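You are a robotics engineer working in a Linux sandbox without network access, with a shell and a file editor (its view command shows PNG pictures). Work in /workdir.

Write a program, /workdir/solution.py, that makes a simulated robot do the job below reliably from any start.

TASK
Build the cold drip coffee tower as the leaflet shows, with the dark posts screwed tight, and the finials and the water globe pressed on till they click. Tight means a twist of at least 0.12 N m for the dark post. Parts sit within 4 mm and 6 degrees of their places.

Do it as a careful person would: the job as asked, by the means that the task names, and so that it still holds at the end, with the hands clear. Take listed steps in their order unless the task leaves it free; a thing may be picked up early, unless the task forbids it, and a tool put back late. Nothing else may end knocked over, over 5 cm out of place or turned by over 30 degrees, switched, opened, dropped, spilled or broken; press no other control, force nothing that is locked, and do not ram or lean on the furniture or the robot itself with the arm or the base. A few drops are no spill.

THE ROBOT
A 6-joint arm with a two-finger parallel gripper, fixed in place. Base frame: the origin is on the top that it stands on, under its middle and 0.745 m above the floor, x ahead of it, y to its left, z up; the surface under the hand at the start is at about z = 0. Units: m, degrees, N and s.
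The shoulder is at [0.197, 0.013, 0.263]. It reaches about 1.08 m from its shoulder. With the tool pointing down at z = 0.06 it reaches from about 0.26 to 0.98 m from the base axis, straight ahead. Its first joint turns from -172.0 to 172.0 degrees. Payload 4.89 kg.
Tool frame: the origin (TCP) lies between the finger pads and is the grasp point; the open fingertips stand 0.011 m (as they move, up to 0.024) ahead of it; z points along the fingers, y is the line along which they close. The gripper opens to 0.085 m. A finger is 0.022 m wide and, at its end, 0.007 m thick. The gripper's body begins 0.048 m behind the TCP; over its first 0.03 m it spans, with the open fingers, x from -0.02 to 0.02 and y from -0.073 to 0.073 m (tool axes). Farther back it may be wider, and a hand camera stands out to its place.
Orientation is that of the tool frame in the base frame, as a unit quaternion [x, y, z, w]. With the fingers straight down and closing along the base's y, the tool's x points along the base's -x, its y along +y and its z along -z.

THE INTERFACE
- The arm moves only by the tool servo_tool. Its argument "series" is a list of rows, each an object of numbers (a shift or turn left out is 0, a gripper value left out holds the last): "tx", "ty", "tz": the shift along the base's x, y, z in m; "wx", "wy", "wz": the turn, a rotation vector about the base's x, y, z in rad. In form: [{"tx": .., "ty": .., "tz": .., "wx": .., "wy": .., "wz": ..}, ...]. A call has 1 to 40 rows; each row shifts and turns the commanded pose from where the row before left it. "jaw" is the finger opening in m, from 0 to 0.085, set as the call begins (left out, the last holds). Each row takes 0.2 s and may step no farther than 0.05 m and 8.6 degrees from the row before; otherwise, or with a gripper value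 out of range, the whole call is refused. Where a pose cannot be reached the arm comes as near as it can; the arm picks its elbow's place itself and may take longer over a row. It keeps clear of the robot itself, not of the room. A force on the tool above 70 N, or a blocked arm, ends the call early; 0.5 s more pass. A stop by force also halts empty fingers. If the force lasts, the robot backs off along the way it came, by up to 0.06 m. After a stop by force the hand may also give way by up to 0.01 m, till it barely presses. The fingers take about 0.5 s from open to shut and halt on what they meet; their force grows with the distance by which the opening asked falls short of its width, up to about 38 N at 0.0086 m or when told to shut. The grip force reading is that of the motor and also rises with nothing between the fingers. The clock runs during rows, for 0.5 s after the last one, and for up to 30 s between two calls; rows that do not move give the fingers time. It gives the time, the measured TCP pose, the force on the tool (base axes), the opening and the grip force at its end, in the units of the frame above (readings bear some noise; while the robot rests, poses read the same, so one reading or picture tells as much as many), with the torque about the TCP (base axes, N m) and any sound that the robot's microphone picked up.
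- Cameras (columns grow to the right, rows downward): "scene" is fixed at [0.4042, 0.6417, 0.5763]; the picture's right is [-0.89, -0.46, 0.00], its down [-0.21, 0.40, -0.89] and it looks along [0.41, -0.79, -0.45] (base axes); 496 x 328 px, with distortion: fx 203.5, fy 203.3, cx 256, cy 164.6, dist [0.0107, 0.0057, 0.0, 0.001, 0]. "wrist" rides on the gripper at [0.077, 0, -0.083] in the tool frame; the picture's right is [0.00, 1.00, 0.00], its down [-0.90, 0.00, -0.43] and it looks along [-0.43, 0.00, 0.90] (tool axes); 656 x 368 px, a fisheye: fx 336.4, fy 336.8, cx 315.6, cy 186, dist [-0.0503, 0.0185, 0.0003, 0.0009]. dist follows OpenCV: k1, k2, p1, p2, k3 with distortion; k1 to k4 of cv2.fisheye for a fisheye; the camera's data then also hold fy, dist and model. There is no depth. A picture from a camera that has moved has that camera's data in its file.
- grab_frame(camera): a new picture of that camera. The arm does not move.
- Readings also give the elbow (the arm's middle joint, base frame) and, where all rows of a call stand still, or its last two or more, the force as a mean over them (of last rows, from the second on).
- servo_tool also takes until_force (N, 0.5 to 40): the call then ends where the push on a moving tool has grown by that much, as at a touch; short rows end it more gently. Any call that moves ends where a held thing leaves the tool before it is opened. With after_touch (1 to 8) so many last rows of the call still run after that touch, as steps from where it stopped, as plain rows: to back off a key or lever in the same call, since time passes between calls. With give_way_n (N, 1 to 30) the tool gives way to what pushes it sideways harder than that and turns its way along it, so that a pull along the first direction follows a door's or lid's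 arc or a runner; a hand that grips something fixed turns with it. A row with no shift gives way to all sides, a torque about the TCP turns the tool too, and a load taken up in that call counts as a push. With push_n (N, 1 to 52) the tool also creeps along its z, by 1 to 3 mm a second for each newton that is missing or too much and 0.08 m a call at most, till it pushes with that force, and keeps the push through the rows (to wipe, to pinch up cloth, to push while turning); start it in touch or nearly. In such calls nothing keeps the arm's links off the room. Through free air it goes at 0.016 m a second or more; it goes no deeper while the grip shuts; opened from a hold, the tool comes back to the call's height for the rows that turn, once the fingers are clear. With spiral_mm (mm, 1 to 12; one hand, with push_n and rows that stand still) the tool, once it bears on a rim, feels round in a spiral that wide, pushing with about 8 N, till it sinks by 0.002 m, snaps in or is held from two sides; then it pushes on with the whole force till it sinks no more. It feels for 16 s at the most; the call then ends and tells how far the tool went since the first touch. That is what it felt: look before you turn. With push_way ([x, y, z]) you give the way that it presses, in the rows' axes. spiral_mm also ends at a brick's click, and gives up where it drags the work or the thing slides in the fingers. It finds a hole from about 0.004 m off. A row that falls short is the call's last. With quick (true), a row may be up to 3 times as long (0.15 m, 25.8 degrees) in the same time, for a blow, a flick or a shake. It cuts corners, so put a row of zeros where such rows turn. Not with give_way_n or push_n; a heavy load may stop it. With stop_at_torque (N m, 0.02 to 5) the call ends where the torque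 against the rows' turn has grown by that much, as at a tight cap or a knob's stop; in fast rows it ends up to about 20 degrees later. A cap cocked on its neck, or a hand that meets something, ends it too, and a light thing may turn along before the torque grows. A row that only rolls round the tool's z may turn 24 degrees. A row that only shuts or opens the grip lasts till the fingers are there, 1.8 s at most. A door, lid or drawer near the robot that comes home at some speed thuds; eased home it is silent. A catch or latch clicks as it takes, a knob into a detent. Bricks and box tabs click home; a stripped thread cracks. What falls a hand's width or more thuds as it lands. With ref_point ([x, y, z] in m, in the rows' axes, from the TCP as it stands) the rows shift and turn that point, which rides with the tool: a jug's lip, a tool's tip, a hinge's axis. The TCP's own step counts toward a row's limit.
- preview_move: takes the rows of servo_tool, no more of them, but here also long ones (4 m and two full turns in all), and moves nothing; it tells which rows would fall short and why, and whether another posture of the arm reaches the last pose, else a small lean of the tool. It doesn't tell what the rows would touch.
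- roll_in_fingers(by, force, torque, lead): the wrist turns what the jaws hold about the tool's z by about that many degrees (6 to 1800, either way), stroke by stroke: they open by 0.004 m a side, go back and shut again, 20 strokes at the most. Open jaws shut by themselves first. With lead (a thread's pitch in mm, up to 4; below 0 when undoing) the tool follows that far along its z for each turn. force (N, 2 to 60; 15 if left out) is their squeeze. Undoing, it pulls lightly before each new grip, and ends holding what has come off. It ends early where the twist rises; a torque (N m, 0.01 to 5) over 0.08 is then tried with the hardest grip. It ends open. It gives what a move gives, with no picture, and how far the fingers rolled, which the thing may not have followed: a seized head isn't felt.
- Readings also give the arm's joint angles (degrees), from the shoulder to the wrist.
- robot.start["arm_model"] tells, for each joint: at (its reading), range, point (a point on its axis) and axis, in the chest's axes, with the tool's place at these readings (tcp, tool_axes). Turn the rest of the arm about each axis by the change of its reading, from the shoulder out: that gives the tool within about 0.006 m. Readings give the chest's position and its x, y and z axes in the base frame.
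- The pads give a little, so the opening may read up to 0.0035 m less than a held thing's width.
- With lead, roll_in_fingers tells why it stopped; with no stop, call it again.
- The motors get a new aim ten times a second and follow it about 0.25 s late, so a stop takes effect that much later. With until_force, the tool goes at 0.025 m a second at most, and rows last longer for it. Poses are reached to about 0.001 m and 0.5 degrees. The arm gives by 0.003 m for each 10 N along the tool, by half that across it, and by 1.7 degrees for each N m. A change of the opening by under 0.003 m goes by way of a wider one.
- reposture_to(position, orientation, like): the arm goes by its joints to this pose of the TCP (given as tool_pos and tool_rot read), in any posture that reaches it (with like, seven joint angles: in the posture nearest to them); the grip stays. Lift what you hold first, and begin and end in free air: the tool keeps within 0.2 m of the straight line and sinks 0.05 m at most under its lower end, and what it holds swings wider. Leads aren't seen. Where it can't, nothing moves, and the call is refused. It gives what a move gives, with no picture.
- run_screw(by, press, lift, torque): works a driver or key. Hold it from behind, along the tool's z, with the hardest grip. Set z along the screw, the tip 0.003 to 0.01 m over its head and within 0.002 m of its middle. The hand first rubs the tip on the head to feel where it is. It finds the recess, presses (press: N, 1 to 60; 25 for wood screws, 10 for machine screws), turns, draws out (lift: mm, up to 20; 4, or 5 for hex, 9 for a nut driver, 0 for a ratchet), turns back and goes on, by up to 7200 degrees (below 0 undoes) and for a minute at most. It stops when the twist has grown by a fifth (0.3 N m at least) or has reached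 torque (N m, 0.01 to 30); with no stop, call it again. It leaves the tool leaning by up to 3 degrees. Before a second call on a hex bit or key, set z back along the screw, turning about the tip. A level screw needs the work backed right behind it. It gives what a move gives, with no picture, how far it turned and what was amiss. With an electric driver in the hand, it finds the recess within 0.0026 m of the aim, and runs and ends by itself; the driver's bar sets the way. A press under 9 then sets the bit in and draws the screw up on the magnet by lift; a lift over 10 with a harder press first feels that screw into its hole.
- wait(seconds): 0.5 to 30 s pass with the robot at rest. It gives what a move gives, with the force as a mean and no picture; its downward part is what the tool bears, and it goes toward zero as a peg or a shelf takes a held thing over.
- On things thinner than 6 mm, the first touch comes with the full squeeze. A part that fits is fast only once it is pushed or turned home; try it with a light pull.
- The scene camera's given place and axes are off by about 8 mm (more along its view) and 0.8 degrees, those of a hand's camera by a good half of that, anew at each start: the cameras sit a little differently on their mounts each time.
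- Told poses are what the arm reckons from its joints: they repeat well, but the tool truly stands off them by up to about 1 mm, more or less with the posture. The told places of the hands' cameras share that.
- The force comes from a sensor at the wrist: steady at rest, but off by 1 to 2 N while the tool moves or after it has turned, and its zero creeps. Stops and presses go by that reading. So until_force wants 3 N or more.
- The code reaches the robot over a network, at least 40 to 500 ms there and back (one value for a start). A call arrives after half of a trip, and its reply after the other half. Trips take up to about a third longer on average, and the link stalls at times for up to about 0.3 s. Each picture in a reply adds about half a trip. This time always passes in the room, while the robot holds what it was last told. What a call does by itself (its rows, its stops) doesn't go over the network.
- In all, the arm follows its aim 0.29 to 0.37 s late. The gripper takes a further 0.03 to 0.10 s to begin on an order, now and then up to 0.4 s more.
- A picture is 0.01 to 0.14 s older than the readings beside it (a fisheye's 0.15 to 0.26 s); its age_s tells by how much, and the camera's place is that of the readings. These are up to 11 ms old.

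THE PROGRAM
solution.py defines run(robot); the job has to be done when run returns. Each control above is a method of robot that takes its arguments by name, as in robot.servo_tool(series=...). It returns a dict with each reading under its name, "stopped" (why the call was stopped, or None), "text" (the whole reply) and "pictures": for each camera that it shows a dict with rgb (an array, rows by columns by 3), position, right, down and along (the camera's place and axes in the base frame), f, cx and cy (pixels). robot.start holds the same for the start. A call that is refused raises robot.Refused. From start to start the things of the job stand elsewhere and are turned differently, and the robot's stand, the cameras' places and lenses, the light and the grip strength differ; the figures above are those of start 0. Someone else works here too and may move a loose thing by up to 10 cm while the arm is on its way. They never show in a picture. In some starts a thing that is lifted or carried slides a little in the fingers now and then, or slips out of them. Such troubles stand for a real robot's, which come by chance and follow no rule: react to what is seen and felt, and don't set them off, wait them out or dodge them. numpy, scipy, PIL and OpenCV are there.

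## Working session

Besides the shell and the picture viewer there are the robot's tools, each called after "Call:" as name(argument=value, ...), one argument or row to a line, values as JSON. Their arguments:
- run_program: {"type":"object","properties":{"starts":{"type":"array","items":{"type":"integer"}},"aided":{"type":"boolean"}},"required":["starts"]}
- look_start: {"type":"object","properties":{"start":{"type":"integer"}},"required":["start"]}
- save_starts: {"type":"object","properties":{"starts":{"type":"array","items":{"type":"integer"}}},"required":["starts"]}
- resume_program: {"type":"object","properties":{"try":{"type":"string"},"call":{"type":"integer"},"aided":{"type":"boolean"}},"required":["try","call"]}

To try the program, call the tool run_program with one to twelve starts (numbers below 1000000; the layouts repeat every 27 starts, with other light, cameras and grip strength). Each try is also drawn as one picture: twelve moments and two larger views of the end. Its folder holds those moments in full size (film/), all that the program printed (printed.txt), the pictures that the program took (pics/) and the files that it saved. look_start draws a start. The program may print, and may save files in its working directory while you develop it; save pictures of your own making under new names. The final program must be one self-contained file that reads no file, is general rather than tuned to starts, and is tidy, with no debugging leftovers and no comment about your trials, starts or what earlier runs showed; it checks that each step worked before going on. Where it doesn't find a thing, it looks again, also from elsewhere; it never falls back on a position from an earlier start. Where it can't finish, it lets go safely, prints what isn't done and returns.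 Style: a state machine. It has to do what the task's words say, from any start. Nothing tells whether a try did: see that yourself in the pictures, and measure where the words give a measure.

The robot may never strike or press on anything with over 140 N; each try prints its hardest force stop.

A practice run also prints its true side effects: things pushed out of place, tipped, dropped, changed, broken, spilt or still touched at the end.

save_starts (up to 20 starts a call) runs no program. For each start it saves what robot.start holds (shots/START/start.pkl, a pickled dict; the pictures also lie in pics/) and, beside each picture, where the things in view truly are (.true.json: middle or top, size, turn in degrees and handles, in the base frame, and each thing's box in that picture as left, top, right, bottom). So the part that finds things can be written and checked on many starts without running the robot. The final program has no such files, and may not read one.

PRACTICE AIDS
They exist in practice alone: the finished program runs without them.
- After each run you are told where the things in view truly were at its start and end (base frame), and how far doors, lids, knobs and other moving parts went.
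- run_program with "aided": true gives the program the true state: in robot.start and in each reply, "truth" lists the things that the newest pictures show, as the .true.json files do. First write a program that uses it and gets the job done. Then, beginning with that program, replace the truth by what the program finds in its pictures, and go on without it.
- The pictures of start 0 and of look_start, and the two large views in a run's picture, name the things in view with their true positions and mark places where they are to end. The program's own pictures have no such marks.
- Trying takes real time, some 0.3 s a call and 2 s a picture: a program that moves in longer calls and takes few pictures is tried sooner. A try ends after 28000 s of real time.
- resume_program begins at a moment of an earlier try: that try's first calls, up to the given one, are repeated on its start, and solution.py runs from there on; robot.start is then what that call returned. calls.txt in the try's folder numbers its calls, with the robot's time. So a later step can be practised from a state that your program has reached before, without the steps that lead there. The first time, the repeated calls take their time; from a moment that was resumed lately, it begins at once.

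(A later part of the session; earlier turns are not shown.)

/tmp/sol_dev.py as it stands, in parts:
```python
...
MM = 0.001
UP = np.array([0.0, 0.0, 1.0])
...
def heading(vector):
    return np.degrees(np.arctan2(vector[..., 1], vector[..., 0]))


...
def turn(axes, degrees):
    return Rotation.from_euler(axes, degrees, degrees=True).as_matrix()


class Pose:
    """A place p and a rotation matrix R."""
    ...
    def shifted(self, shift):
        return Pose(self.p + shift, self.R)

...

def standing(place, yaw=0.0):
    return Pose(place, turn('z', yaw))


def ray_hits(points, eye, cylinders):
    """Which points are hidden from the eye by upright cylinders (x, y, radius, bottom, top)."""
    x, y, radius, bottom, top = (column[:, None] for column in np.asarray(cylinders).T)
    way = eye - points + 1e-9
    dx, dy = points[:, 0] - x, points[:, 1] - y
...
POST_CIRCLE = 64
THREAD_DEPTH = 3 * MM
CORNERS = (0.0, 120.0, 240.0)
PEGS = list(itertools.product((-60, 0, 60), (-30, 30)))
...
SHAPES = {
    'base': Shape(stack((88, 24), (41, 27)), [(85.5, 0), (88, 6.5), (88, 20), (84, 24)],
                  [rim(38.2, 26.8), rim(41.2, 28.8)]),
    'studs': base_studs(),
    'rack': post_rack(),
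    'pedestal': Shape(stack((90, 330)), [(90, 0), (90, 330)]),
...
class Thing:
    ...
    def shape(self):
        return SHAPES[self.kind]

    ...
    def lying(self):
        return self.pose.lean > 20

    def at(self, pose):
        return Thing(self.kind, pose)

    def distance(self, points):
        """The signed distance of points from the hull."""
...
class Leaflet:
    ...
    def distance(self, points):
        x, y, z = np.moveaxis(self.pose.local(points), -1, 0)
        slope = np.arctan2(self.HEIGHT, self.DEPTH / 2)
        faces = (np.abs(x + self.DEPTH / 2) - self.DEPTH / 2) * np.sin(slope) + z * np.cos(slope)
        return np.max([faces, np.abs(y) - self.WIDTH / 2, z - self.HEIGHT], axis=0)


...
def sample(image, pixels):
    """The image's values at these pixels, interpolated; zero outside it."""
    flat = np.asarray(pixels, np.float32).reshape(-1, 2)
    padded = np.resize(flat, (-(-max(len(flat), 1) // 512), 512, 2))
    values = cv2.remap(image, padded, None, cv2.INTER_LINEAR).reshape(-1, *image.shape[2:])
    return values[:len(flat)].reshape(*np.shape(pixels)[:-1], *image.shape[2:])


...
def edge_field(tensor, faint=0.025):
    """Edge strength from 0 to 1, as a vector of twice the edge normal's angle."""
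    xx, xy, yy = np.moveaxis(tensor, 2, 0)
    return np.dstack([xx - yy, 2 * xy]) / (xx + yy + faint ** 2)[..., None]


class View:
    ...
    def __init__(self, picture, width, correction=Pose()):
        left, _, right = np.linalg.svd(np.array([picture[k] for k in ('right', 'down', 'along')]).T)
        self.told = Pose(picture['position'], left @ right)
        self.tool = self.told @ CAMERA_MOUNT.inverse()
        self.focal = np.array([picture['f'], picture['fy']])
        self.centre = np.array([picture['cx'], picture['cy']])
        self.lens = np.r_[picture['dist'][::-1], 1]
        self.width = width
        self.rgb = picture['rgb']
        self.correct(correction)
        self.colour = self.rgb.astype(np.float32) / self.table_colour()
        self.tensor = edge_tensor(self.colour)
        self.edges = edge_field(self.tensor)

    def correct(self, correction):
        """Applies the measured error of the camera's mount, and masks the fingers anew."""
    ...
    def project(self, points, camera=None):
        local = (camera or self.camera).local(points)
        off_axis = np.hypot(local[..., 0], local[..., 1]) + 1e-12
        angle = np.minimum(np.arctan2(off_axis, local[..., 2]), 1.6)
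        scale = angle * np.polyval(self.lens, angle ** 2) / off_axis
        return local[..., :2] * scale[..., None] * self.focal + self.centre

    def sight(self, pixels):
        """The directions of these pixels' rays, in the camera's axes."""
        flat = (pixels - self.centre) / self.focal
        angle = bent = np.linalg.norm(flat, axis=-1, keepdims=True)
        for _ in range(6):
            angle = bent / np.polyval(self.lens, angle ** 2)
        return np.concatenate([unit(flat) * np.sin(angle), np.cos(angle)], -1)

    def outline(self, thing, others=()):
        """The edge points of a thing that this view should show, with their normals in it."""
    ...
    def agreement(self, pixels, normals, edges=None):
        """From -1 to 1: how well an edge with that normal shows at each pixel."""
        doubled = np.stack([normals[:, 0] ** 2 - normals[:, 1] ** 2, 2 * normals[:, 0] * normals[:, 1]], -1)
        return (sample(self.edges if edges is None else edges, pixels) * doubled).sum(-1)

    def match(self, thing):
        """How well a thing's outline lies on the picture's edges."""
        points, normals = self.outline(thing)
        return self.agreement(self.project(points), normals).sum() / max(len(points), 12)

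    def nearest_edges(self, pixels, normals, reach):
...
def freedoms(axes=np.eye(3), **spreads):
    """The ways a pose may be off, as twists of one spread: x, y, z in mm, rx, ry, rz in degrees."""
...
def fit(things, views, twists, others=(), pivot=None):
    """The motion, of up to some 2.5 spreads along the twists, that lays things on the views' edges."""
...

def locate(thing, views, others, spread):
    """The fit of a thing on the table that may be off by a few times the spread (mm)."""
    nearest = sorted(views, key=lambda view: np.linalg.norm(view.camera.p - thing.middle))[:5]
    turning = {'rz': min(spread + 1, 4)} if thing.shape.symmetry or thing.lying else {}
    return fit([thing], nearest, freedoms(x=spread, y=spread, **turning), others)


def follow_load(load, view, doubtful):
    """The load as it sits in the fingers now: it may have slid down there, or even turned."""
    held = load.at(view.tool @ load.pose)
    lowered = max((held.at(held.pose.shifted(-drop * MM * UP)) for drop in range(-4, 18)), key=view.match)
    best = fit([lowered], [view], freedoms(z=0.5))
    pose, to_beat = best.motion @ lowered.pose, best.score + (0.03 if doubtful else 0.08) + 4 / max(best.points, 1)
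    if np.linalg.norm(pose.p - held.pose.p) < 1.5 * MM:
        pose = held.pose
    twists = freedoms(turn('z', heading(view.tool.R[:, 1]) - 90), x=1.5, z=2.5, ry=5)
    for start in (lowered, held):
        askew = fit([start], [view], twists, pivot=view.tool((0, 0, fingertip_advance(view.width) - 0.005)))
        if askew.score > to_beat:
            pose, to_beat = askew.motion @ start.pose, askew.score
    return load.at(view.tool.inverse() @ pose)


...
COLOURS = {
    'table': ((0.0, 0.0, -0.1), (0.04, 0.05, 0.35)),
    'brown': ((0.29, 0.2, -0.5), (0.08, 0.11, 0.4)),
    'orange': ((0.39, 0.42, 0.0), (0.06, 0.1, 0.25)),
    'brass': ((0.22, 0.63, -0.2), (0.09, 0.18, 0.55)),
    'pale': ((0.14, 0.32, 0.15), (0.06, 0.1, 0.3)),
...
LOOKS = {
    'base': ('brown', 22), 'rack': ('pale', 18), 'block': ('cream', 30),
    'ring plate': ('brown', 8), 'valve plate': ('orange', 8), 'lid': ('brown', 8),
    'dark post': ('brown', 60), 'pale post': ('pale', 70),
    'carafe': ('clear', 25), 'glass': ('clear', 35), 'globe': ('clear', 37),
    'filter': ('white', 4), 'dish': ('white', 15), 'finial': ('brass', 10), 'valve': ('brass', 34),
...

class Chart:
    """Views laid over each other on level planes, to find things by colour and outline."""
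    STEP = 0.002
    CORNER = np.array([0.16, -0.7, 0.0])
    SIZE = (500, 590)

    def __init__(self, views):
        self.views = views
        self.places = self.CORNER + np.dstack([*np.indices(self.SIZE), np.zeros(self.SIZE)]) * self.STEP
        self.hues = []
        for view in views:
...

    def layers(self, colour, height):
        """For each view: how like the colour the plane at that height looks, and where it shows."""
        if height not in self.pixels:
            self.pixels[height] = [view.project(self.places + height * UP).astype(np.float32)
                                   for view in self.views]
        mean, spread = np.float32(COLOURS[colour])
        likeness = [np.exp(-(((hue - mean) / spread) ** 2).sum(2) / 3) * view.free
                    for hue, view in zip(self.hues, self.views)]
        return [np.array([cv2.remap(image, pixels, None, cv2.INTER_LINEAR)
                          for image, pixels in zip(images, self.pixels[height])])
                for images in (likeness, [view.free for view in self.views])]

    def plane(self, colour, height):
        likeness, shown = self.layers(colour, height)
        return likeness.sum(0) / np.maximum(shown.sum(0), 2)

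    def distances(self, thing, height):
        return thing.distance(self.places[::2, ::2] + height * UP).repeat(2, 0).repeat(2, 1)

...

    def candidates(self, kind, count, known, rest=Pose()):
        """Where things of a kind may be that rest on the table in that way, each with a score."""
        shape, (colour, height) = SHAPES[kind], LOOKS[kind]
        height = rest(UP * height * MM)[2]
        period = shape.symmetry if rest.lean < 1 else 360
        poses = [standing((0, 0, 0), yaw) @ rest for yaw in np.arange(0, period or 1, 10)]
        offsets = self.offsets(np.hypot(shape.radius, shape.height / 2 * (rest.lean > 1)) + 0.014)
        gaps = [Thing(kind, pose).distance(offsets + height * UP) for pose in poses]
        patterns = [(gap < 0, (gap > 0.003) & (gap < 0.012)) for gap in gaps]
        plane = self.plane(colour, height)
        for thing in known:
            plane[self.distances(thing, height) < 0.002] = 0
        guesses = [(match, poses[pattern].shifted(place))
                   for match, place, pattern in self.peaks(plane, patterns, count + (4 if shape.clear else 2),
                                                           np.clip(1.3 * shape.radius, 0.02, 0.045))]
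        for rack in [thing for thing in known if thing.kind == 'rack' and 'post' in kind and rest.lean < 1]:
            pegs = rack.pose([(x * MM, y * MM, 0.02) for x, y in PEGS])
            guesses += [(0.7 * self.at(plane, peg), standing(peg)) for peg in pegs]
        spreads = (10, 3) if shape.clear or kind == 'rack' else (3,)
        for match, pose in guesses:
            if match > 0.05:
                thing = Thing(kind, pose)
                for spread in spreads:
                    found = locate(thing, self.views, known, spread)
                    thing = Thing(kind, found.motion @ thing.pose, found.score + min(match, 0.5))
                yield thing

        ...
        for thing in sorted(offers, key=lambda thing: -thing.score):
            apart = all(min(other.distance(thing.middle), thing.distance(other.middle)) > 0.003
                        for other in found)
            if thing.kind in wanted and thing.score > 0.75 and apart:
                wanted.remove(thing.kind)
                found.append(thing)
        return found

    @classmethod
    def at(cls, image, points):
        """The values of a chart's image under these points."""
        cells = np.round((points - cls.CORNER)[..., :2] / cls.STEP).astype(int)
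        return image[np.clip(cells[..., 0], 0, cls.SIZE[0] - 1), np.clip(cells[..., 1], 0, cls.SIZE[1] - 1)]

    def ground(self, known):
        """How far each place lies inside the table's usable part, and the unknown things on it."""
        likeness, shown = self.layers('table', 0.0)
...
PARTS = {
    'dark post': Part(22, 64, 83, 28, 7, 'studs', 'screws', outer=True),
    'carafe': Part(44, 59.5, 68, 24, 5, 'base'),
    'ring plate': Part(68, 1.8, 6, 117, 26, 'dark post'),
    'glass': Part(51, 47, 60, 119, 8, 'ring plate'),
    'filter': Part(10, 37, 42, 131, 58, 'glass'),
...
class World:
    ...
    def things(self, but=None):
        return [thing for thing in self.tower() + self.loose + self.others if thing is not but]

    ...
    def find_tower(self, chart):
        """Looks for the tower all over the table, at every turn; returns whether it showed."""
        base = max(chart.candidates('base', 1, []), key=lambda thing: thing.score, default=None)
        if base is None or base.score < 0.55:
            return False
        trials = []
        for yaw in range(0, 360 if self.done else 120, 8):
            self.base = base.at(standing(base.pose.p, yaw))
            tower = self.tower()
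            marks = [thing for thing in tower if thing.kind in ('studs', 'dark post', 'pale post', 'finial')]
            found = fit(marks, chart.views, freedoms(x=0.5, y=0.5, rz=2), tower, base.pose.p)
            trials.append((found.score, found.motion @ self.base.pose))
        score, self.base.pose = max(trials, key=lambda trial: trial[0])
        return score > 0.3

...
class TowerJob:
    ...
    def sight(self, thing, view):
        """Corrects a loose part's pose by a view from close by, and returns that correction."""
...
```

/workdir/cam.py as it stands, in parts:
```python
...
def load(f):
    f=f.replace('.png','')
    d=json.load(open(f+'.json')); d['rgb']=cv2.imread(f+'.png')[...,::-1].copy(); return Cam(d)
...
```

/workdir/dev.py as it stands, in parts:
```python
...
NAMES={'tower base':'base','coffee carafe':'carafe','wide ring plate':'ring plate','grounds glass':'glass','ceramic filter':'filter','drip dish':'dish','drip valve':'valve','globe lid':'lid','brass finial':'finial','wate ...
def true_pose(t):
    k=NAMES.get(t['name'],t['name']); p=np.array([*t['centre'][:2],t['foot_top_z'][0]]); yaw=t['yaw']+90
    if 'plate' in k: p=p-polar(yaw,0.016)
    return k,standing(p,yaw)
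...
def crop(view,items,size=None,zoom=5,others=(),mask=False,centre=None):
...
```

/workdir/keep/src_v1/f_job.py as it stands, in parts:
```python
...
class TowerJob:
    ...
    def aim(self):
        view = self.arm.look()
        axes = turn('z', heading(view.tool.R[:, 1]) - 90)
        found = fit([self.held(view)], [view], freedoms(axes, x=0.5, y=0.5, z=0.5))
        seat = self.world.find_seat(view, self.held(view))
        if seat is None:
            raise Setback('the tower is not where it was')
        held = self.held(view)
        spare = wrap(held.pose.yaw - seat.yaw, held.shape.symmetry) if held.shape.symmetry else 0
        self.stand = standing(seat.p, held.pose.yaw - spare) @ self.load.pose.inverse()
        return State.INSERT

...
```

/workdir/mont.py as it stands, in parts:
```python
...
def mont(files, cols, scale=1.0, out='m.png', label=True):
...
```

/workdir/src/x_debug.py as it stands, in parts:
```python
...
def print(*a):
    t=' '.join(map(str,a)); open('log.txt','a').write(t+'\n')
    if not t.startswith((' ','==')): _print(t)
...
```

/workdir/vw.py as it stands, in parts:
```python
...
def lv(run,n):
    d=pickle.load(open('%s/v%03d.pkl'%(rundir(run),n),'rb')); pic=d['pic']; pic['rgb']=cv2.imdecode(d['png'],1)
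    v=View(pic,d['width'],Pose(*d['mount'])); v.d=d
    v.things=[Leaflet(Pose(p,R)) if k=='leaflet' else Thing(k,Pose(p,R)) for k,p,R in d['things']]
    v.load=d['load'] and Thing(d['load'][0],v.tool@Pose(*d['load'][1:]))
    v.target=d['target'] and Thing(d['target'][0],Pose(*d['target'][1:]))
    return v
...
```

```bash
cd /workdir; cat > t17.py <<'E'
from vw import *
for d in sorted(glob.glob('runs/02[01]_*')):
    fs=sorted(glob.glob(d+'/v*.pkl'))
    if pickle.load(open(fs[-1],'rb'))['done']<18: continue
    print(d,end=' ')
    for f in fs:
        D=pickle.load(open(f,'rb'))
        if D['state']=='CHECK' and D['done'] in(4,5,12,16,18) and D['target'][0] in('valve plate','valve','lid','ring plate'):
            v=lv(d,int(f[-7:-4])); th=[t for t in v.things if t.kind not in('leaflet','clutter')]
            T={NAMES.get(t['name'],t['name']):true_pose(t)[1].p for t in D['truth']}
            k=D['target'][0]
            top=[t for t in th if t.kind==k][0]; base=th[0]
            if np.linalg.norm((top.pose.p-base.pose.p)[:2])>.02: continue
            a=fit([base],[v],freedoms(x=1.5,y=1.5),th); b=fit([top],[v],freedoms(x=1.5,y=1.5),[t for t in th if not t.shape.clear])
            est=(b.motion(top.pose.p)-a.motion(base.pose.p))[:2]*1000
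            if 'base' in T and k in T: print('| %s n%d est%s true%s berr%s'%(k,a.points,np.round(est,1),np.round((T[k]-T['base'])[:2]*1000).astype(int),np.round((a.motion(base.pose.p)-T['base'])[:2]*1000,1)),end=' ')
    print()
E
python t17.py
```

```text
runs/020_start0 | ring plate n157 est[-1.2  0. ] true[0 0] berr[0.  0.7] | valve plate n119 est[-0.7  0.4] true[0 0] berr[0.1 0.8] | valve n139 est[-0.9  2.3] true[-1  1] berr[-0.2  0.5] | lid n122 est[-2.4  1.3] true[-2  1] berr[0.1 0.8] 
runs/020_start11 | ring plate n174 est[-0.1 -0.6] true[1 0] berr[-0.2  0.5] | valve plate n126 est[-0.  -0.9] true[ 0 -1] berr[-0.1  0.3] | valve n134 est[-0.7 -1.4] true[ 0 -1] berr[-0.3  0.2] | lid n136 est[-0.8 -1.5] true[-1 -1] berr[0.  0.6] 
runs/020_start8 | ring plate n162 est[-0.3  0.9] true[0 0] berr[-0.1  0.7] | valve plate n117 est[-0.2  0.7] true[0 0] berr[-0.3  0.7] | valve n124 est[-1.7  1.7] true[-1  1] berr[0.1 0.9] | lid n132 est[-2.   2.5] true[-2  2] berr[-0.   0.8] 
runs/021_start10 | ring plate n152 est[-0.1 -0.2] true[-1  0] berr[-0.7  0.6] | valve plate n117 est[-0.5  0.3] true[-1  1] berr[-0.7  0.3] | valve n101 est[-1.6  0.9] true[-2  0] berr[-0.4 -0.2] | lid n117 est[-3.   0.8] true[-3  1] berr[-0.2  0.8] 
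runs/021_start13 | ring plate n158 est[-0.4  0.6] true[-1  0] berr[-0.9 -0.2] | valve plate n113 est[-0.4  0.8] true[-1 -1] berr[-1.3 -0.6] | valve n119 est[-1.1  1.3] true[-1  0] berr[-1.5 -0.7] | lid n117 est[-1.6  1.1] true[-3  0] berr[-1.9 -0.8] 
runs/021_start14 | ring plate n154 est[-0.7 -0.3] true[ 0 -1] berr[-0.  -0.1] | valve plate n116 est[-0.7 -0.3] true[-1 -1] berr[-0.   0.1] | valve n110 est[-1.4 -0.9] true[-1 -1] berr[-0.3 -0. ] | lid n121 est[-1.7 -1.2] true[-1 -1] berr[-0.4  0.3] 
runs/021_start16 | ring plate n156 est[-0.8 -0.2] true[0 0] berr[-0.6  0.7] | valve plate n118 est[-0.9  0.4] true[-1  1] berr[-0.8  1. ] | valve n111 est[-0.9  0.9] true[0 1] berr[-0.6  0.7] | lid n125 est[-1.3  0.3] true[-1  0] berr[-0.6  1. ] 
runs/021_start2 | ring plate n159 est[0.2 0.7] true[0 0] berr[-0.8 -0.3] | valve plate n116 est[0.1 0.7] true[-1  1] berr[-0.9  0.5] | valve n141 est[-1.3  0.7] true[-1  0] berr[-1.3  0.4] | lid n154 est[-1.8  1.3] true[-3  1] berr[-1.5  0.3] 
runs/021_start3 | ring plate n186 est[-0.   0.6] true[0 1] berr[-0.5  0.7] | valve plate n145 est[0.7 0.1] true[0 0] berr[-1.1  0.7] | valve n166 est[0.4 1.1] true[0 1] berr[-0.9  0.8] | lid n145 est[0.2 2. ] true[-1  2] berr[-1.1  0.9] 
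runs/021_start6 | ring plate n155 est[-0.2 -0.5] true[0 0] berr[ 0.3 -0.1] | valve plate n117 est[-0.3 -0.1] true[ 0 -1] berr[ 0.3 -0.2] | valve n136 est[-1.5  0.3] true[0 0] berr[ 0.9 -0.2] | lid n145 est[-1.6 -0.1] true[-1 -1] berr[ 0.7 -0.3] 
runs/021_start7 | ring plate n160 est[-0.8 -0.3] true[ 0 -1] berr[ 1.1 -0.3] | valve plate n116 est[ 0.  -0.5] true[ 1 -1] berr[ 1.1 -0.4] | valve n113 est[-0.   0.8] true[ 0 -1] berr[ 1.  -0.7] | lid n119 est[ 0.3 -0.6] true[ 1 -1] berr[ 1.6 -0.6] 
runs/021_start9 | ring plate n151 est[-0.4  0.4] true[ 1 -1] berr[ 1.6 -0.1] | valve plate n117 est[-0.2  0.6] true[ 1 -1] berr[ 1.5 -0.4] | valve n62 est[0.4 2.1] true[1 0] berr[ 1.4 -1. ] | lid n118 est[0.7 1.3] true[2 0] berr[ 1.4 -0.7] 
```

```bash
cd /workdir; cat > t18.py <<'E'
from vw import *
import collections
Z=collections.defaultdict(collections.Counter)
for d in sorted(glob.glob('runs/02[01]_*')):
    for f in sorted(glob.glob(d+'/v*.pkl')):
        D=pickle.load(open(f,'rb'))
        if D['state'] in('CHECK','SURVEY'):
            for t in D['truth'] or []:
                k=NAMES.get(t['name'],t['name'])
                if k in SHAPES: Z[k][(*t['foot_top_z'],t['centre'][2],t['size'][2])]+=1
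for k,c in Z.items(): print(k,PARTS[k].seat if k in PARTS else '',c.most_common(5))
# height fits in the finished tower
R=collections.defaultdict(list)
for d in sorted(glob.glob('runs/021_*')):
    if d.split('start')[1].split('_')[0] in('4','12','15'): continue
    for f in sorted(glob.glob(d+'/v*.pkl')):
        D=pickle.load(open(f,'rb'))
        if D['state']=='CHECK' and D['done']>0:
            v=lv(d,int(f[-7:-4])); th=[t for t in v.things if t.kind not in('leaflet','clutter')]
            top=th[1+D['done']]
            if top.kind!=D['target'][0]: continue
            r=fit([top],[v],freedoms(x=1.5,y=1.5,z=1.5),[t for t in th if not t.shape.clear]); ax=turn('z',heading(v.tool.R[:,1])-90)
            R[top.kind].append((r.motion(top.middle)-top.middle)@ax*1000)
for k,v in R.items(): print(k,np.round(np.median(v,0),1),np.round(np.std(v,0),1))
E
python t18.py
```

```text
base  [((0.0, 0.035, 0.018, 0.035), 689)]
pale post 127 [((0.126, 0.25, 0.188, 0.124), 1210), ((0.02, 0.144, 0.082, 0.124), 837)]
carafe 24 [((0.024, 0.106, 0.065, 0.082), 537), ((0.0, 0.082, 0.041, 0.082), 152)]
ring plate 117 [((0.116, 0.126, 0.121, 0.01), 512), ((0.0, 0.01, 0.005, 0.01), 177)]
glass 119 [((0.118, 0.188, 0.153, 0.07), 496), ((0.0, 0.07, 0.035, 0.07), 193)]
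filter 131 [((0.13, 0.179, 0.155, 0.049), 466), ((0.0, 0.049, 0.025, 0.049), 223)]
dish 182.5 [((0.181, 0.198, 0.19, 0.017), 446), ((0.0, 0.017, 0.009, 0.017), 243)]
valve plate 231 [((0.0, 0.01, 0.005, 0.01), 347), ((0.23, 0.24, 0.235, 0.01), 341)]
valve 212 [((0.0, 0.052, 0.026, 0.052), 463), ((-0.014, 0.036, 0.011, 0.052), 145), ((0.21, 0.262, 0.236, 0.052), 41), ((-0.005, 0.033, 0.014, 0.052), 30), ((-0.015, 0.038, 0.012, 0.052), 10)]
lid 323.5 [((0.0, 0.031, 0.016, 0.031), 677), ((0.322, 0.353, 0.338, 0.031), 12)]
dark post 28 [((0.024, 0.142, 0.083, 0.118), 1147), ((0.02, 0.138, 0.079, 0.118), 251), ((0.0, 0.118, 0.059, 0.118), 4)]
finial 241 [((0.0, 0.025, 0.013, 0.025), 769), ((0.241, 0.266, 0.253, 0.025), 550), ((-0.004, 0.022, 0.009, 0.025), 16), ((-0.003, 0.021, 0.009, 0.025), 12), ((0.0, 0.018, 0.009, 0.025), 10)]
globe 251 [((0.0, 0.08, 0.04, 0.08), 1)]
dark post [-0.7  0.  -0.4] [0.6 0.4 0.3]
carafe [-0.5  0.  -0. ] [0.7 0.5 0.4]
ring plate [-0.3 -0.  -0.2] [0.2 0.5 0.3]
glass [-0.4  0.3 -0.6] [0.6 0.6 0.3]
filter [-0.5  0.1 -0.6] [1.2 1.1 0.3]
dish [-0.6  0.2 -1.4] [1.  0.8 0.3]
pale post [-1.1  0.2  0.6] [0.5 0.6 0.3]
valve plate [ 0.1  0.  -0.4] [0.3 0.3 0.3]
finial [0.1 0.  0.5] [0.4 0.4 0.3]
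valve [-0.3  0.2 -0.4] [0.3 0.5 0.2]
globe [-0.5 -0.  -0.8] [0.6 0.3 0.5]
lid [-0.4 -0.1 -1. ] [1.  0.7 0.2]
```

```bash
cd /workdir; cat > t19.py <<'E'
import glob,re,collections,numpy as np,sys
S=collections.defaultdict(list);P=collections.defaultdict(list);E=collections.defaultdict(list)
for f in glob.glob('runs/%s*/log.txt'%sys.argv[1]):
    k=None;last=None;n=0
    for l in open(f):
        m=re.match(r'== step (\d+) ([a-z ]+) \[',l)
        if m or l.startswith('real time'):
            if last is not None: S[k].append(last); P[k].append(n)
            k=m and m[2];last=None;n=0
        m=re.match(r'    feel (5|10|18) from \[.*\] to \[(\S+) (\S+) (\S+)\]',l)
        if m: last=float(m[4])-(5 if m[1]=='5' else 12); n+=m[1]=='5'
for k in S: print(k,'short',np.round(np.percentile(S[k],[0,10,50,90,100]),1),'pecks',dict(collections.Counter(P[k])))
E
python t19.py 021
```

```text
dark post short [-0.2  0.2  0.6  1.   1.2] pecks {1: 26, 3: 5, 4: 3, 2: 2}
carafe short [0.2 0.3 0.5 0.7 0.8] pecks {1: 12}
ring plate short [-1.  -0.6 -0.4  0.4  1.2] pecks {1: 12}
glass short [-0.5 -0.3 -0.2 -0.   0.2] pecks {1: 12}
filter short [-0.9 -0.6 -0.5 -0.3  0. ] pecks {1: 12}
dish short [-1.1 -1.  -1.  -0.6 -0.5] pecks {1: 12}
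pale post short [-0.9 -0.8 -0.3  0.   0.6] pecks {1: 31, 2: 3, 4: 1}
valve plate short [-0.5 -0.4 -0.3  0.5 19.4] pecks {1: 11, 30: 1}
finial short [-5.6 -2.4 -0.4  3.5  9.5] pecks {1: 32, 3: 1, 30: 4}
valve short [-1.5 -1.3 -1.1 -1.1 -0.9] pecks {1: 9}
globe short [-1.7 -1.6 -1.5 -0.7 -0.4] pecks {1: 9}
lid short [-1.4 -1.3 -0.9 -0.2 -0.2] pecks {1: 9}
```

```bash
cd /workdir; python - <<'E'
import re
def sub(f,a,b,n=1):
    s=open(f).read(); assert s.count(a)>=1,(f,a); open(f,'w').write(s.replace(a,b) if n==0 else s.replace(a,b,n))
A,B,C,D,E,F=['src/%s.py'%n for n in 'a_geometry b_vision c_finding d_planning e_arm f_job'.split()]
sub(A,'''def standing(place, yaw=0.0):
    return Pose(place, turn('z', yaw))
''','''def standing(place, yaw=0.0):
    return Pose(place, turn('z', yaw))


def leaning(place, yaw, lean):
    """A pose whose z leans from the vertical toward that heading, and whose y stays level."""
    return Pose(place, turn('ZY', [yaw, lean]))
''')
sub(A,"THREAD_DEPTH = 3 * MM","THREAD_DEPTH = 4 * MM")
sub(A,"return self.pose.lean > 20","return self.pose.lean > 1")
sub(B,'''        self.edges = edge_field(self.tensor)
''','''        self.edges = edge_field(self.tensor)
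        self.soft_edges = cv2.GaussianBlur(self.edges, (0, 0), 2)
''')
sub(B,'''    def match(self, thing):
        """How well a thing's outline lies on the picture's edges."""
        points, normals = self.outline(thing)
        return self.agreement(self.project(points), normals).sum() / max(len(points), 12)
''','''    def match(self, thing, edges=None):
        """How well a thing's outline lies on the picture's edges."""
        points, normals = self.outline(thing)
        return self.agreement(self.project(points), normals, edges).sum() / max(len(points), 12)
''')
sub(B,'''def locate(thing, views, others, spread):
    """The fit of a thing on the table that may be off by a few times the spread (mm)."""
    nearest = sorted(views, key=lambda view: np.linalg.norm(view.camera.p - thing.middle))[:5]
    turning = {'rz': min(spread + 1, 4)} if thing.shape.symmetry or thing.lying else {}
    return fit([thing], nearest, freedoms(x=spread, y=spread, **turning), others)
''','''def nearest_views(views, place, count=5):
    return sorted(views, key=lambda view: np.linalg.norm(view.camera.p - place))[:count]


def locate(thing, views, others, spread):
    """The fit of a thing on the table that may be off by a few times the spread (mm)."""
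    turning = {'rz': min(spread + 1, 4)} if thing.shape.symmetry else {}
    if thing.lying:
        turning = {'rz': np.degrees(0.8 * spread * MM / thing.extent)}
    return fit([thing], nearest_views(views, thing.middle), freedoms(x=spread, y=spread, **turning), others)
''')
sub(B,'''    twists = freedoms(turn('z', heading(view.tool.R[:, 1]) - 90), x=1.5, z=2.5, ry=5)
    for start in (lowered, held):
''','''    axes = turn('z', heading(view.tool.R[:, 1]) - 90)
    ways = [freedoms(axes, x=1.5, z=2.5, ry=5), freedoms(axes, x=0.7, y=1, z=1.5, rz=6)]
    for start, twists in itertools.product((lowered, held), ways if load.shape.symmetry else ways[:1]):
''')
s=open(C).read()
a=s.index("    def layers(self"); b=s.index("    def plane(self")
s=s[:a]+'''    def likeness(self, colour):
        """For each view, how like the colour each pixel looks."""
        mean, spread = np.float32(COLOURS[colour])
        return [np.exp(-(((hue - mean) / spread) ** 2).sum(2) / 3) * view.free
                for hue, view in zip(self.hues, self.views)]

    def layers(self, colour, height):
        """For each view: how like the colour the plane at that height looks, and where it shows."""
        if height not in self.pixels:
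            self.pixels[height] = [view.project(self.places + height * UP).astype(np.float32)
                                   for view in self.views]
        return [np.array([cv2.remap(image, pixels, None, cv2.INTER_LINEAR)
                          for image, pixels in zip(images, self.pixels[height])])
                for images in (self.likeness(colour), [view.free for view in self.views])]

'''+s[b:]
a=s.index("    def candidates(self"); b=s.index("    @classmethod")
s=s[:a]+'''    def upright(self, kind, count, known):
        """Where things of a kind may stand, each with a score."""
        shape, (colour, height) = SHAPES[kind], LOOKS[kind]
        poses = [standing((0, 0, 0), yaw) for yaw in np.arange(0, shape.symmetry or 1, 10)]
        offsets = self.offsets(shape.radius + 0.014)
        gaps = [Thing(kind, pose).distance(offsets + height * MM * UP) for pose in poses]
        patterns = [(gap < 0, (gap > 0.003) & (gap < 0.012)) for gap in gaps]
        plane = self.plane(colour, height * MM)
        for thing in known:
            plane[self.distances(thing, height * MM) < 0.002] = 0
        peaks = self.peaks(plane, patterns, count + (4 if shape.clear else 2), np.clip(1.3 * shape.radius, 0.02, 0.045))
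        guesses = [(match, poses[pattern].shifted(place)) for match, place, pattern in peaks]
        for rack in [thing for thing in known if thing.kind == 'rack' and 'post' in kind]:
            pegs = rack.pose([(x * MM, y * MM, 0.02) for x, y in PEGS])
            guesses += [(0.7 * self.at(plane, peg), standing(peg)) for peg in pegs]
        spreads = (10, 3) if shape.clear or kind == 'rack' else (3,)
        for match, pose in guesses:
            if match > 0.05:
                thing = Thing(kind, pose)
                for spread in spreads:
                    found = locate(thing, self.views, known, spread)
                    thing = Thing(kind, found.motion @ thing.pose, found.score + min(match, 0.5))
                yield thing

    def agreed(self, images, points):
        """The mean of the views' images at these points, without the view that speaks most for each."""
        pixels = [view.project(points) for view in self.views]
        values = np.array([sample(image, at) for image, at in zip(images, pixels)])
        shown = sum(sample(view.free, at) for view, at in zip(self.views, pixels))
        return (values.sum(0) - values.max(0)) / np.maximum(shown - 1, 1.5)

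    def patches(self, colour, radius, count, known):
        """Points in space where the views agree on a patch of that colour and size."""
        images, points = [], []
        for view, image in zip(self.views, self.likeness(colour)):
            size = view.focal[0] * radius / view.camera.p[2]
            image = cv2.GaussianBlur(image, (0, 0), 0.6 * size) - 0.7 * cv2.GaussianBlur(image, (0, 0), 2 * size)
            tops = np.argwhere((image > 0.08) & (image == cv2.dilate(image, np.ones((5, 5)))))
            rays = view.sight(tops[:, ::-1]) @ view.camera.R.T
            rays = rays[rays[:, 2] < -0.4]
            points += [view.camera.p + rays * (height - view.camera.p[2]) / rays[:, 2:]
                       for height in np.arange(0.004, 0.17, 0.002)]
            images.append(image)
        points = np.vstack(points)
        scores = self.agreed(images, points) * (support(points, known) > 0.001)
        for _ in range(count):
            if scores.max(initial=0) > 0.04:
                best = points[scores.argmax()]
                scores[np.linalg.norm(points - best, axis=1) < radius + 0.008] = 0
                yield best

    def tumbled(self, kind, count, known):
        """Where round parts of a kind may have come to rest, in any attitude, each with a score."""
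        shape, (colour, height) = SHAPES[kind], MARKS[kind]
        step = np.clip(np.degrees(5 / max(height, shape.height / MM - height)), 3, 18)
        axes = np.array([turn('ZY', [yaw, lean]) for lean in np.linspace(0, 180, 2 * round(90 / step) + 1)
                         for yaw in np.linspace(0, 360, 1 + int(360 * np.sin(np.radians(lean)) / step), endpoint=False)])
        skin = np.einsum('nij,kj->nki', axes, shape.edges[::1 + len(shape.edges) // 150, :3])
        body = axes[:, None, :, 2] * np.linspace(0.15, 0.7, 5)[:, None] * shape.height
        radius = max(r for *_, r, bottom, top in shape.hull if bottom <= height * MM <= top)
        for point in self.patches(colour, radius, count + 3, known):
            feet, views = point - axes[:, :, 2] * height * MM, nearest_views(self.views, point, 4)
            near = [thing for thing in known if thing.distance(point) < shape.height]
            gaps = support(feet[:, None] + skin, near).min(1)
            feet -= gaps[:, None] * UP
            tints = self.agreed(self.likeness(LOOKS[kind][0]), feet[:, None] + body).mean(1)
            likely = [index for index in np.argsort(-tints) if abs(gaps[index]) < 0.008][:400]
            guesses = [Thing(kind, Pose(feet[index], axes[index])) for index in likely]
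            guesses.sort(key=lambda guess: -sum(view.match(guess, view.soft_edges) for view in views))
            for _ in range(4):
                if guesses:
                    best = guesses[0]
                    guesses = [guess for guess in guesses if guess.pose.R[:, 2] @ best.pose.R[:, 2] < 0.9]
                    yield settle(best, views, near)

    def choose(self, wanted, known, any_way):
        """The likeliest things for a list of kinds, no two in one place; upright, or else any way up."""
        wanted, offers, found = list(wanted), [], []
        for kind in sorted(set(wanted)):
            offers += self.upright(kind, wanted.count(kind), known)
            if any_way and kind in MARKS:
                offers += self.tumbled(kind, wanted.count(kind), known)
        for thing in sorted(offers, key=lambda thing: -thing.score):
            apart = all(min(other.distance(thing.middle), thing.distance(other.middle)) > 0.003
                        for other in found)
            if thing.kind in wanted and thing.score > 0.75 and apart:
                wanted.remove(thing.kind)
                found.append(thing)
        return found

'''+s[b:]
s=s.replace('''

class Chart:''','''
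# The same for a patch by which a round part is found however it lies.
MARKS = {**{kind: LOOKS[kind] for kind in ('lid', 'carafe', 'glass', 'globe', 'filter', 'finial', 'valve')},
         'dark post': ('brass', 105), 'pale post': ('brass', 114)}


def support(points, things):
    """The distance of points from the table or the nearest of these things."""
    return np.min([points[..., 2], *(thing.distance(points) for thing in things)], axis=0)


def settle(guess, views, others):
    """Fits a round part in all ways; it is taken to stand or lie level where that fits about as well."""
    thing, swing = guess, np.degrees(1.5 * MM / guess.extent)
    for scale in (1.3, 0.7):
        found = fit([thing], views, scale * freedoms(thing.pose.R, x=1.2, y=1.2, z=2, rx=swing, ry=swing), others)
        thing = thing.at(found.motion @ thing.pose)
    yaw, lean = heading(thing.pose.R[:, 2]), thing.pose.lean
    level = leaning((0, 0, 0), yaw, 90 * round(lean / 90))
    level = thing.at(level.shifted(thing.middle - thing.at(level).middle))
    level.pose = level.pose.shifted(-support(level.pose(level.shape.edges[:, :3]), others).min() * UP)
    flat = locate(level, views, others, 1.5)
    if flat.score > found.score - 0.03:
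        return Thing(thing.kind, flat.motion @ level.pose, flat.score + 0.45)
    return Thing(thing.kind, leaning(thing.pose.p, yaw, lean), found.score + 0.42)


class Chart:''')
open(C,'w').write(s)
sub(D,"chart.candidates(","chart.upright(",0); sub(F,"chart.candidates(","chart.upright(",0)
E
cat > t20.py <<'E'
from vw import *
import sol_dev
def test(run,ns,kind,show=True):
    V=[lv(run,n) for n in ns]; known=[t for t in V[0].things if t.kind!='studs']; ch=Chart(V)
    tr=[t for v in V for t in v.d['truth'] if NAMES.get(t['name'],t['name'])==kind and min(o.distance(np.array(t['centre'])) for o in known)>0]
    print(run,kind,'truth',tr[:1]); t0=time.time()
    up=sorted(ch.upright(kind,1,known),key=lambda t:-t.score); t1=time.time()
    of=sorted(ch.tumbled(kind,1,known),key=lambda t:-t.score)
    for n,L in(('up',up[:2]),('any',of[:7])):
        for t in L: print('  ',n,'%.2f'%t.score,np.round(t.middle,4),'lean %.0f yaw %.0f'%(t.pose.lean,heading(t.pose.R[:,2])))
    print('  time %.1f %.1f'%(t1-t0,time.time()-t1))
    return [crop(v,of[:1],zoom=200) for v in V] if of else []
if __name__=='__main__':
    ims=test('021_start4',range(71,76),'finial')+test('021_start12',range(82,87),'valve')+test('021_start12',range(87,92),'valve')+test('021_start15',range(57,62),'pale post')+test('021_start15',range(62,67),'pale post')+test('021_start15',range(67,72),'pale post')
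    mont([cv2.resize(i,(200,200)) for i in ims],5,1,'pics/m1.png')
E
python t20.py
```

```text
021_start4 finial truth [{'name': 'brass finial', 'centre': [0.595, 0.092, 0.009], 'size': [0.018, 0.018, 0.025], 'yaw': 30.0, 'tilt': 90, 'foot_top_z': [0.0, 0.018]}]
   up 1.15 [0.5954 0.0902 0.0125] lean 0 yaw 0
   up 0.71 [0.1907 0.1563 0.0125] lean 0 yaw 0
   any 1.28 [0.594  0.0923 0.0088] lean 90 yaw 117
   any 1.28 [0.5941 0.0923 0.0088] lean 90 yaw 116
   any 1.28 [0.5941 0.0924 0.0088] lean 90 yaw 114
   any 1.18 [0.595  0.0891 0.0151] lean 34 yaw -68
   any 1.07 [0.4944 0.0763 0.0357] lean 0 yaw 0
   any 1.05 [0.4937 0.0761 0.0346] lean 144 yaw 144
   any 1.02 [0.4971 0.0746 0.0397] lean 26 yaw -12
  time 0.4 1.4
021_start12 valve truth [{'name': 'drip valve', 'centre': [0.902, -0.273, 0.012], 'size': [0.028, 0.028, 0.052], 'yaw': 43.0, 'tilt': 68, 'foot_top_z': [-0.015, 0.038]}]
   up 0.59 [ 0.8921 -0.2502  0.026 ] lean 0 yaw 0
   up 0.57 [0.4935 0.0611 0.026 ] lean 0 yaw 0
   any 0.90 [-0.0452  0.3419  0.0164] lean 57 yaw 3
   any 0.89 [-0.0328  0.3433  0.0245] lean 130 yaw -174
   any 0.87 [-0.0447  0.3479  0.0142] lean 60 yaw -47
   any 0.84 [-0.0369  0.3336  0.0224] lean 128 yaw 129
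   any 0.77 [-0.0857  0.2486  0.0137] lean 90 yaw 26
   any 0.70 [-0.0871  0.2546  0.0197] lean 41 yaw -78
   any 0.68 [-0.0767  0.2564  0.0188] lean 102 yaw -168
  time 0.4 1.7
021_start12 valve truth [{'name': 'drip valve', 'centre': [0.902, -0.273, 0.012], 'size': [0.028, 0.028, 0.052], 'yaw': 43.0, 'tilt': 68, 'foot_top_z': [-0.015, 0.038]}]
   up 0.75 [ 0.8937 -0.2602  0.026 ] lean 0 yaw 0
   up 0.63 [0.4829 0.0599 0.026 ] lean 0 yaw 0
   any 0.96 [ 0.899  -0.2729  0.0179] lean 104 yaw 67
   any 0.95 [ 0.899  -0.2725  0.0187] lean 54 yaw 95
   any 0.91 [ 0.8984 -0.2698  0.0211] lean 127 yaw 49
   any 0.90 [ 0.9053 -0.2601  0.0159] lean 47 yaw -142
   any 0.88 [ 0.5953 -0.194   0.1322] lean 32 yaw 102
   any 0.81 [ 0.5933 -0.1854  0.1618] lean 180 yaw -32
   any 0.74 [ 0.5971 -0.188   0.1613] lean 180 yaw -152
  time 0.4 2.0
021_start15 pale post truth [{'name': 'pale post', 'centre': [0.765, -0.35, 0.082], 'size': [0.019, 0.019, 0.124], 'yaw': 132.0, 'tilt': 0, 'foot_top_z': [0.02, 0.144]}]
   up 0.59 [ 0.7843 -0.3967  0.082 ] lean 0 yaw 0
   up 0.57 [ 0.7484 -0.3539  0.082 ] lean 0 yaw 0
   any 0.96 [0.1226 0.3925 0.0092] lean 90 yaw -148
   any 0.85 [0.1125 0.3911 0.0092] lean 90 yaw -155
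   any 0.77 [0.1084 0.4072 0.0125] lean 83 yaw -124
   any 0.76 [0.1053 0.4081 0.0092] lean 90 yaw -129
   any 0.76 [0.1038 0.393  0.0092] lean 90 yaw -151
   any 0.71 [0.0336 0.3345 0.0092] lean 90 yaw 36
   any 0.70 [0.0283 0.332  0.0092] lean 90 yaw 41
  time 0.7 3.9
021_start15 pale post truth [{'name': 'pale post', 'centre': [0.765, -0.35, 0.082], 'size': [0.019, 0.019, 0.124], 'yaw': 132.0, 'tilt': 0, 'foot_top_z': [0.02, 0.144]}]
   up 0.66 [ 0.7434 -0.3301  0.062 ] lean 0 yaw 0
   up 0.65 [ 0.734  -0.4428  0.082 ] lean 0 yaw 0
   any 0.90 [0.6532 0.0858 0.094 ] lean 148 yaw 43
   any 0.86 [0.6683 0.0969 0.0647] lean 147 yaw 39
   any 0.83 [0.6539 0.119  0.0564] lean 135 yaw -5
   any 0.82 [0.6932 0.0795 0.0562] lean 135 yaw 94
   any 0.62 [0.4207 0.0769 0.076 ] lean 180 yaw -31
   any 0.61 [0.4204 0.0765 0.076 ] lean 180 yaw -27
   any 0.55 [0.4551 0.049  0.0911] lean 159 yaw 113
  time 0.5 5.2
021_start15 pale post truth [{'name': 'pale post', 'centre': [0.765, -0.35, 0.082], 'size': [0.019, 0.019, 0.124], 'yaw': 132.0, 'tilt': 0, 'foot_top_z': [0.02, 0.144]}]
   up 0.72 [ 0.7464 -0.3564  0.082 ] lean 0 yaw 0
   up 0.39 [ 0.7128 -0.3514  0.062 ] lean 0 yaw 0
   any 0.85 [0.2075 0.2449 0.0092] lean 90 yaw -146
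   any 0.83 [0.2536 0.1785 0.0092] lean 90 yaw -149
   any 0.81 [0.2476 0.1789 0.0092] lean 90 yaw -146
   any 0.75 [0.1888 0.2644 0.0092] lean 90 yaw -115
   any 0.74 [0.1292 0.2552 0.0184] lean 83 yaw -43
   any 0.67 [0.2209 0.2047 0.0199] lean 82 yaw -105
   any 0.66 [0.218  0.2005 0.0092] lean 90 yaw -108
  time 0.4 3.8
```

```bash
cd /workdir; cat > t21.py <<'E'
from vw import *
rows=[]
for run,ns,p in(('021_start12',range(82,87),(.905,-.277,.015)),('021_start15',range(57,62),(.765,-.35,.134)),('021_start15',range(62,67),(.765,-.35,.134)),('021_start15',range(67,72),(.765,-.35,.134))):
    V=[lv(run,n) for n in ns]; ch=Chart(V); L=ch.likeness('brass'); a=[];b=[]
    for v,l,h in zip(V,L,ch.hues):
        u=v.project(np.array(p)); M=np.array([[4,0,100-4*u[0]],[0,4,100-4*u[1]]])
        a.append(cv2.warpAffine(v.rgb[...,::-1],M,(200,200),flags=cv2.INTER_CUBIC)); b.append(cv2.cvtColor(cv2.warpAffine(np.uint8(l*255),M,(200,200)),cv2.COLOR_GRAY2BGR))
        print(np.round(sample(h,u),2),end=' ')
    print()
    rows+=a[2:]+b[2:]
mont(rows,6,1,'pics/m1.png')
E
python t21.py
```

```text
[0.17 0.49 0.15] [0.12 0.44 0.31] [0.08 0.4  0.43] [0.12 0.47 0.3 ] [ 0.2   0.63 -0.05] 
[0. 0. 0.] [ 0.22  0.45 -0.24] [ 0.28  0.6  -0.22] [ 0.29  0.71 -0.46] [ 0.24  0.64 -0.36] 
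[0. 0. 0.] [0. 0. 0.] [0. 0. 0.] [ 0.33  0.81 -0.54] [ 0.25  0.67 -0.38] 
[0. 0. 0.] [0. 0. 0.] [0. 0. 0.] [0. 0. 0.] [ 0.29  0.65 -0.44] 
```

View /workdir/pics/m1.png

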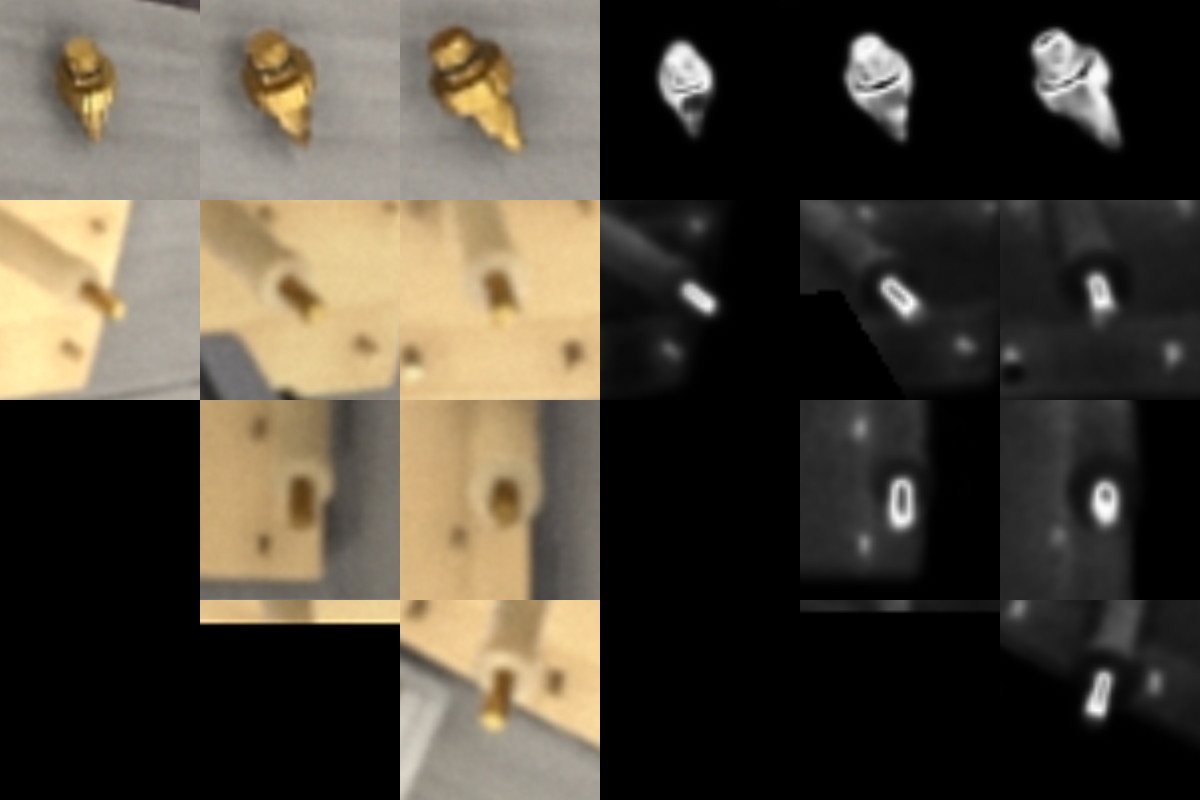

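```bash
cd /workdir; cat > t22.py <<'E'
from vw import *
for run,ns,p,r in(('021_start4',range(71,76),(.595,.092,.009),.009),('021_start12',range(82,87),(.907,-.279,.015),.014),('021_start12',range(87,92),(.907,-.279,.015),.014),('021_start15',range(57,62),(.765,-.35,.134),.004),('021_start15',range(62,67),(.765,-.35,.134),.004)):
    V=[lv(run,n) for n in ns]; ch=Chart(V); known=[t for t in V[0].things if t.kind!='studs']
    ag=ch.agreed; keep={}
    def ag2(images,points): keep['i']=images; return ag(images,points)
    ch.agreed=ag2
    print(run)
    for q in ch.patches('brass',r,8,known): print('  ',np.round(q,3),np.round(ag(keep['i'],q),2),[round(float(sample(i,v.project(q))),2) for i,v in zip(keep['i'],V)],'TRUE' if np.linalg.norm(q-p)<.015 else '')
    q=np.array(p); print('  true',np.round(ag(keep['i'],q),2),[round(float(sample(i,v.project(q))),2) for i,v in zip(keep['i'],V)])
E
python t22.py
```

```text
021_start4Traceback (most recent call last):
  File "/workdir/t22.py", line 8, in <module>
    for q in ch.patches('brass',r,8,known): print('  ',np.round(q,3),np.round(ag(keep['i'],q),2),[round(float(sample(i,v.project(q))),2) for i,v in zip(keep['i'],V)],'TRUE' if np.linalg.norm(q-p)<.015 else '')
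                                                                              ~~^^^^^^^^^^^^^
  File "/tmp/sol_dev.py", line 730, in agreed
    values = np.array([sample(image, at) for image, at in zip(images, pixels)])
                       ~~~~~~^^^^^^^^^^^
  File "/tmp/sol_dev.py", line 328, in sample
    return values[:len(flat)].reshape(*np.shape(pixels)[:-1], *image.shape[2:])
           ~~~~~~~~~~~~~~~~~~~~~~~~~~^^^^^^^^^^^^^^^^^^^^^^^^^^^^^^^^^^^^^^^^^^
TypeError: reshape() takes exactly 1 argument (0 given)
```

```bash
cd /workdir; sed -i 's/reshape(\*np.shape(pixels)\[:-1\], \*image.shape\[2:\])/reshape(np.shape(pixels)[:-1] + image.shape[2:])/' src/b_vision.py; python t22.py
```

```text
021_start4
   [0.595 0.091 0.01 ] 0.43 [0.48, 0.54, 0.52, 0.43, 0.3] TRUE
   [0.494 0.076 0.032] 0.42 [0.5, 0.55, 0.54, 0.4, 0.23] 
   [0.008 0.291 0.018] 0.39 [0.47, 0.4, 0.37, 0.0, 0.0] 
   [0.032 0.298 0.016] 0.38 [0.4, 0.37, 0.4, 0.0, 0.0] 
   [ 0.736 -0.028  0.048] 0.38 [0.49, 0.56, 0.54, 0.35, 0.13] 
   [0.018 0.304 0.006] 0.37 [0.37, 0.38, 0.4, 0.0, 0.0] 
   [-0.005  0.293  0.004] 0.37 [0.47, 0.39, 0.35, 0.0, 0.0] 
   [0.045 0.291 0.026] 0.37 [0.37, 0.36, 0.4, 0.0, 0.0] 
  true 0.43 [0.48, 0.54, 0.52, 0.43, 0.3]
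021_start12
   [-0.101  0.254  0.004] 0.36 [0.37, 0.38, 0.36, 0.0, 0.0] 
   [-0.085  0.25   0.02 ] 0.36 [0.36, 0.39, 0.35, 0.0, 0.0] 
   [-0.066  0.245  0.034] 0.34 [0.34, 0.39, 0.34, 0.0, 0.0] 
   [-0.041  0.339  0.018] 0.34 [0.43, 0.38, 0.13, 0.0, 0.0] 
   [-0.067  0.344  0.008] 0.33 [0.37, 0.36, 0.14, 0.0, 0.0] 
   [ 0.903 -0.263  0.016] 0.33 [0.21, 0.31, 0.36, 0.42, 0.45] 
   [-0.029  0.326  0.032] 0.32 [0.38, 0.35, 0.14, 0.0, 0.0] 
   [-0.046  0.241  0.048] 0.31 [0.31, 0.39, 0.32, 0.0, 0.0] 
  true 0.21 [0.17, 0.22, 0.21, 0.23, 0.28]
021_start12
   [0.485 0.062 0.032] 0.3 [0.31, 0.31, 0.3, 0.0, 0.0] 
   [ 0.599 -0.187  0.134] 0.28 [0.0, 0.0, 0.59, 0.07, 0.36] 
   [ 0.91  -0.272  0.004] 0.27 [0.0, 0.0, 0.0, 0.4, 0.42] TRUE
   [ 0.897 -0.267  0.022] 0.27 [0.0, 0.0, 0.0, 0.4, 0.45] 
   [0.66  0.617 0.074] 0.26 [0.39, 0.39, 0.0, 0.0, 0.0] 
   [0.64  0.593 0.094] 0.26 [0.39, 0.4, 0.0, 0.0, 0.0] 
   [0.616 0.565 0.118] 0.26 [0.39, 0.4, 0.0, 0.0, 0.0] 
   [0.598 0.543 0.136] 0.26 [0.39, 0.4, 0.0, 0.0, 0.0] 
  true 0.19 [0.0, 0.0, 0.0, 0.28, 0.28]
021_start15
   [0.076 0.366 0.028] 0.49 [0.49, 0.49, 0.52, 0.0, 0.0] 
   [0.066 0.369 0.022] 0.49 [0.47, 0.51, 0.51, 0.0, 0.0] 
   [0.058 0.374 0.014] 0.48 [0.45, 0.51, 0.51, 0.0, 0.0] 
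   [0.451 0.066 0.032] 0.46 [0.45, 0.54, 0.54, 0.54, 0.31] 
   [0.049 0.379 0.006] 0.45 [0.41, 0.51, 0.49, 0.0, 0.0] 
   [0.069 0.387 0.01 ] 0.44 [0.46, 0.45, 0.44, 0.0, 0.0] 
   [ 0.765 -0.349  0.134] 0.44 [0.0, 0.31, 0.51, 0.49, 0.51] TRUE
   [-0.022  0.265  0.018] 0.43 [0.46, 0.44, 0.42, 0.0, 0.0] 
  true 0.43 [0.0, 0.3, 0.51, 0.5, 0.5]
021_start15
   [0.445 0.064 0.032] 0.54 [0.54, 0.58, 0.54, 0.0, 0.0] 
   [0.672 0.098 0.042] 0.52 [-0.0, 0.52, 0.52, 0.53, 0.0] 
   [0.687 0.112 0.012] 0.46 [-0.0, 0.47, 0.45, 0.51, 0.0] 
   [0.443 0.063 0.044] 0.43 [0.47, 0.58, 0.39, 0.0, 0.0] 
   [0.691 0.114 0.024] 0.41 [-0.0, 0.53, 0.37, 0.44, 0.0] 
   [0.672 0.098 0.054] 0.4 [-0.0, 0.49, 0.32, 0.49, 0.0] 
   [ 0.763 -0.348  0.146] 0.34 [0.0, 0.0, 0.0, 0.5, 0.54] TRUE
   [0.686 0.1   0.022] 0.32 [-0.0, 0.52, 0.4, 0.23, 0.0] 
  true 0.25 [0.0, 0.0, 0.0, 0.38, 0.5]
```

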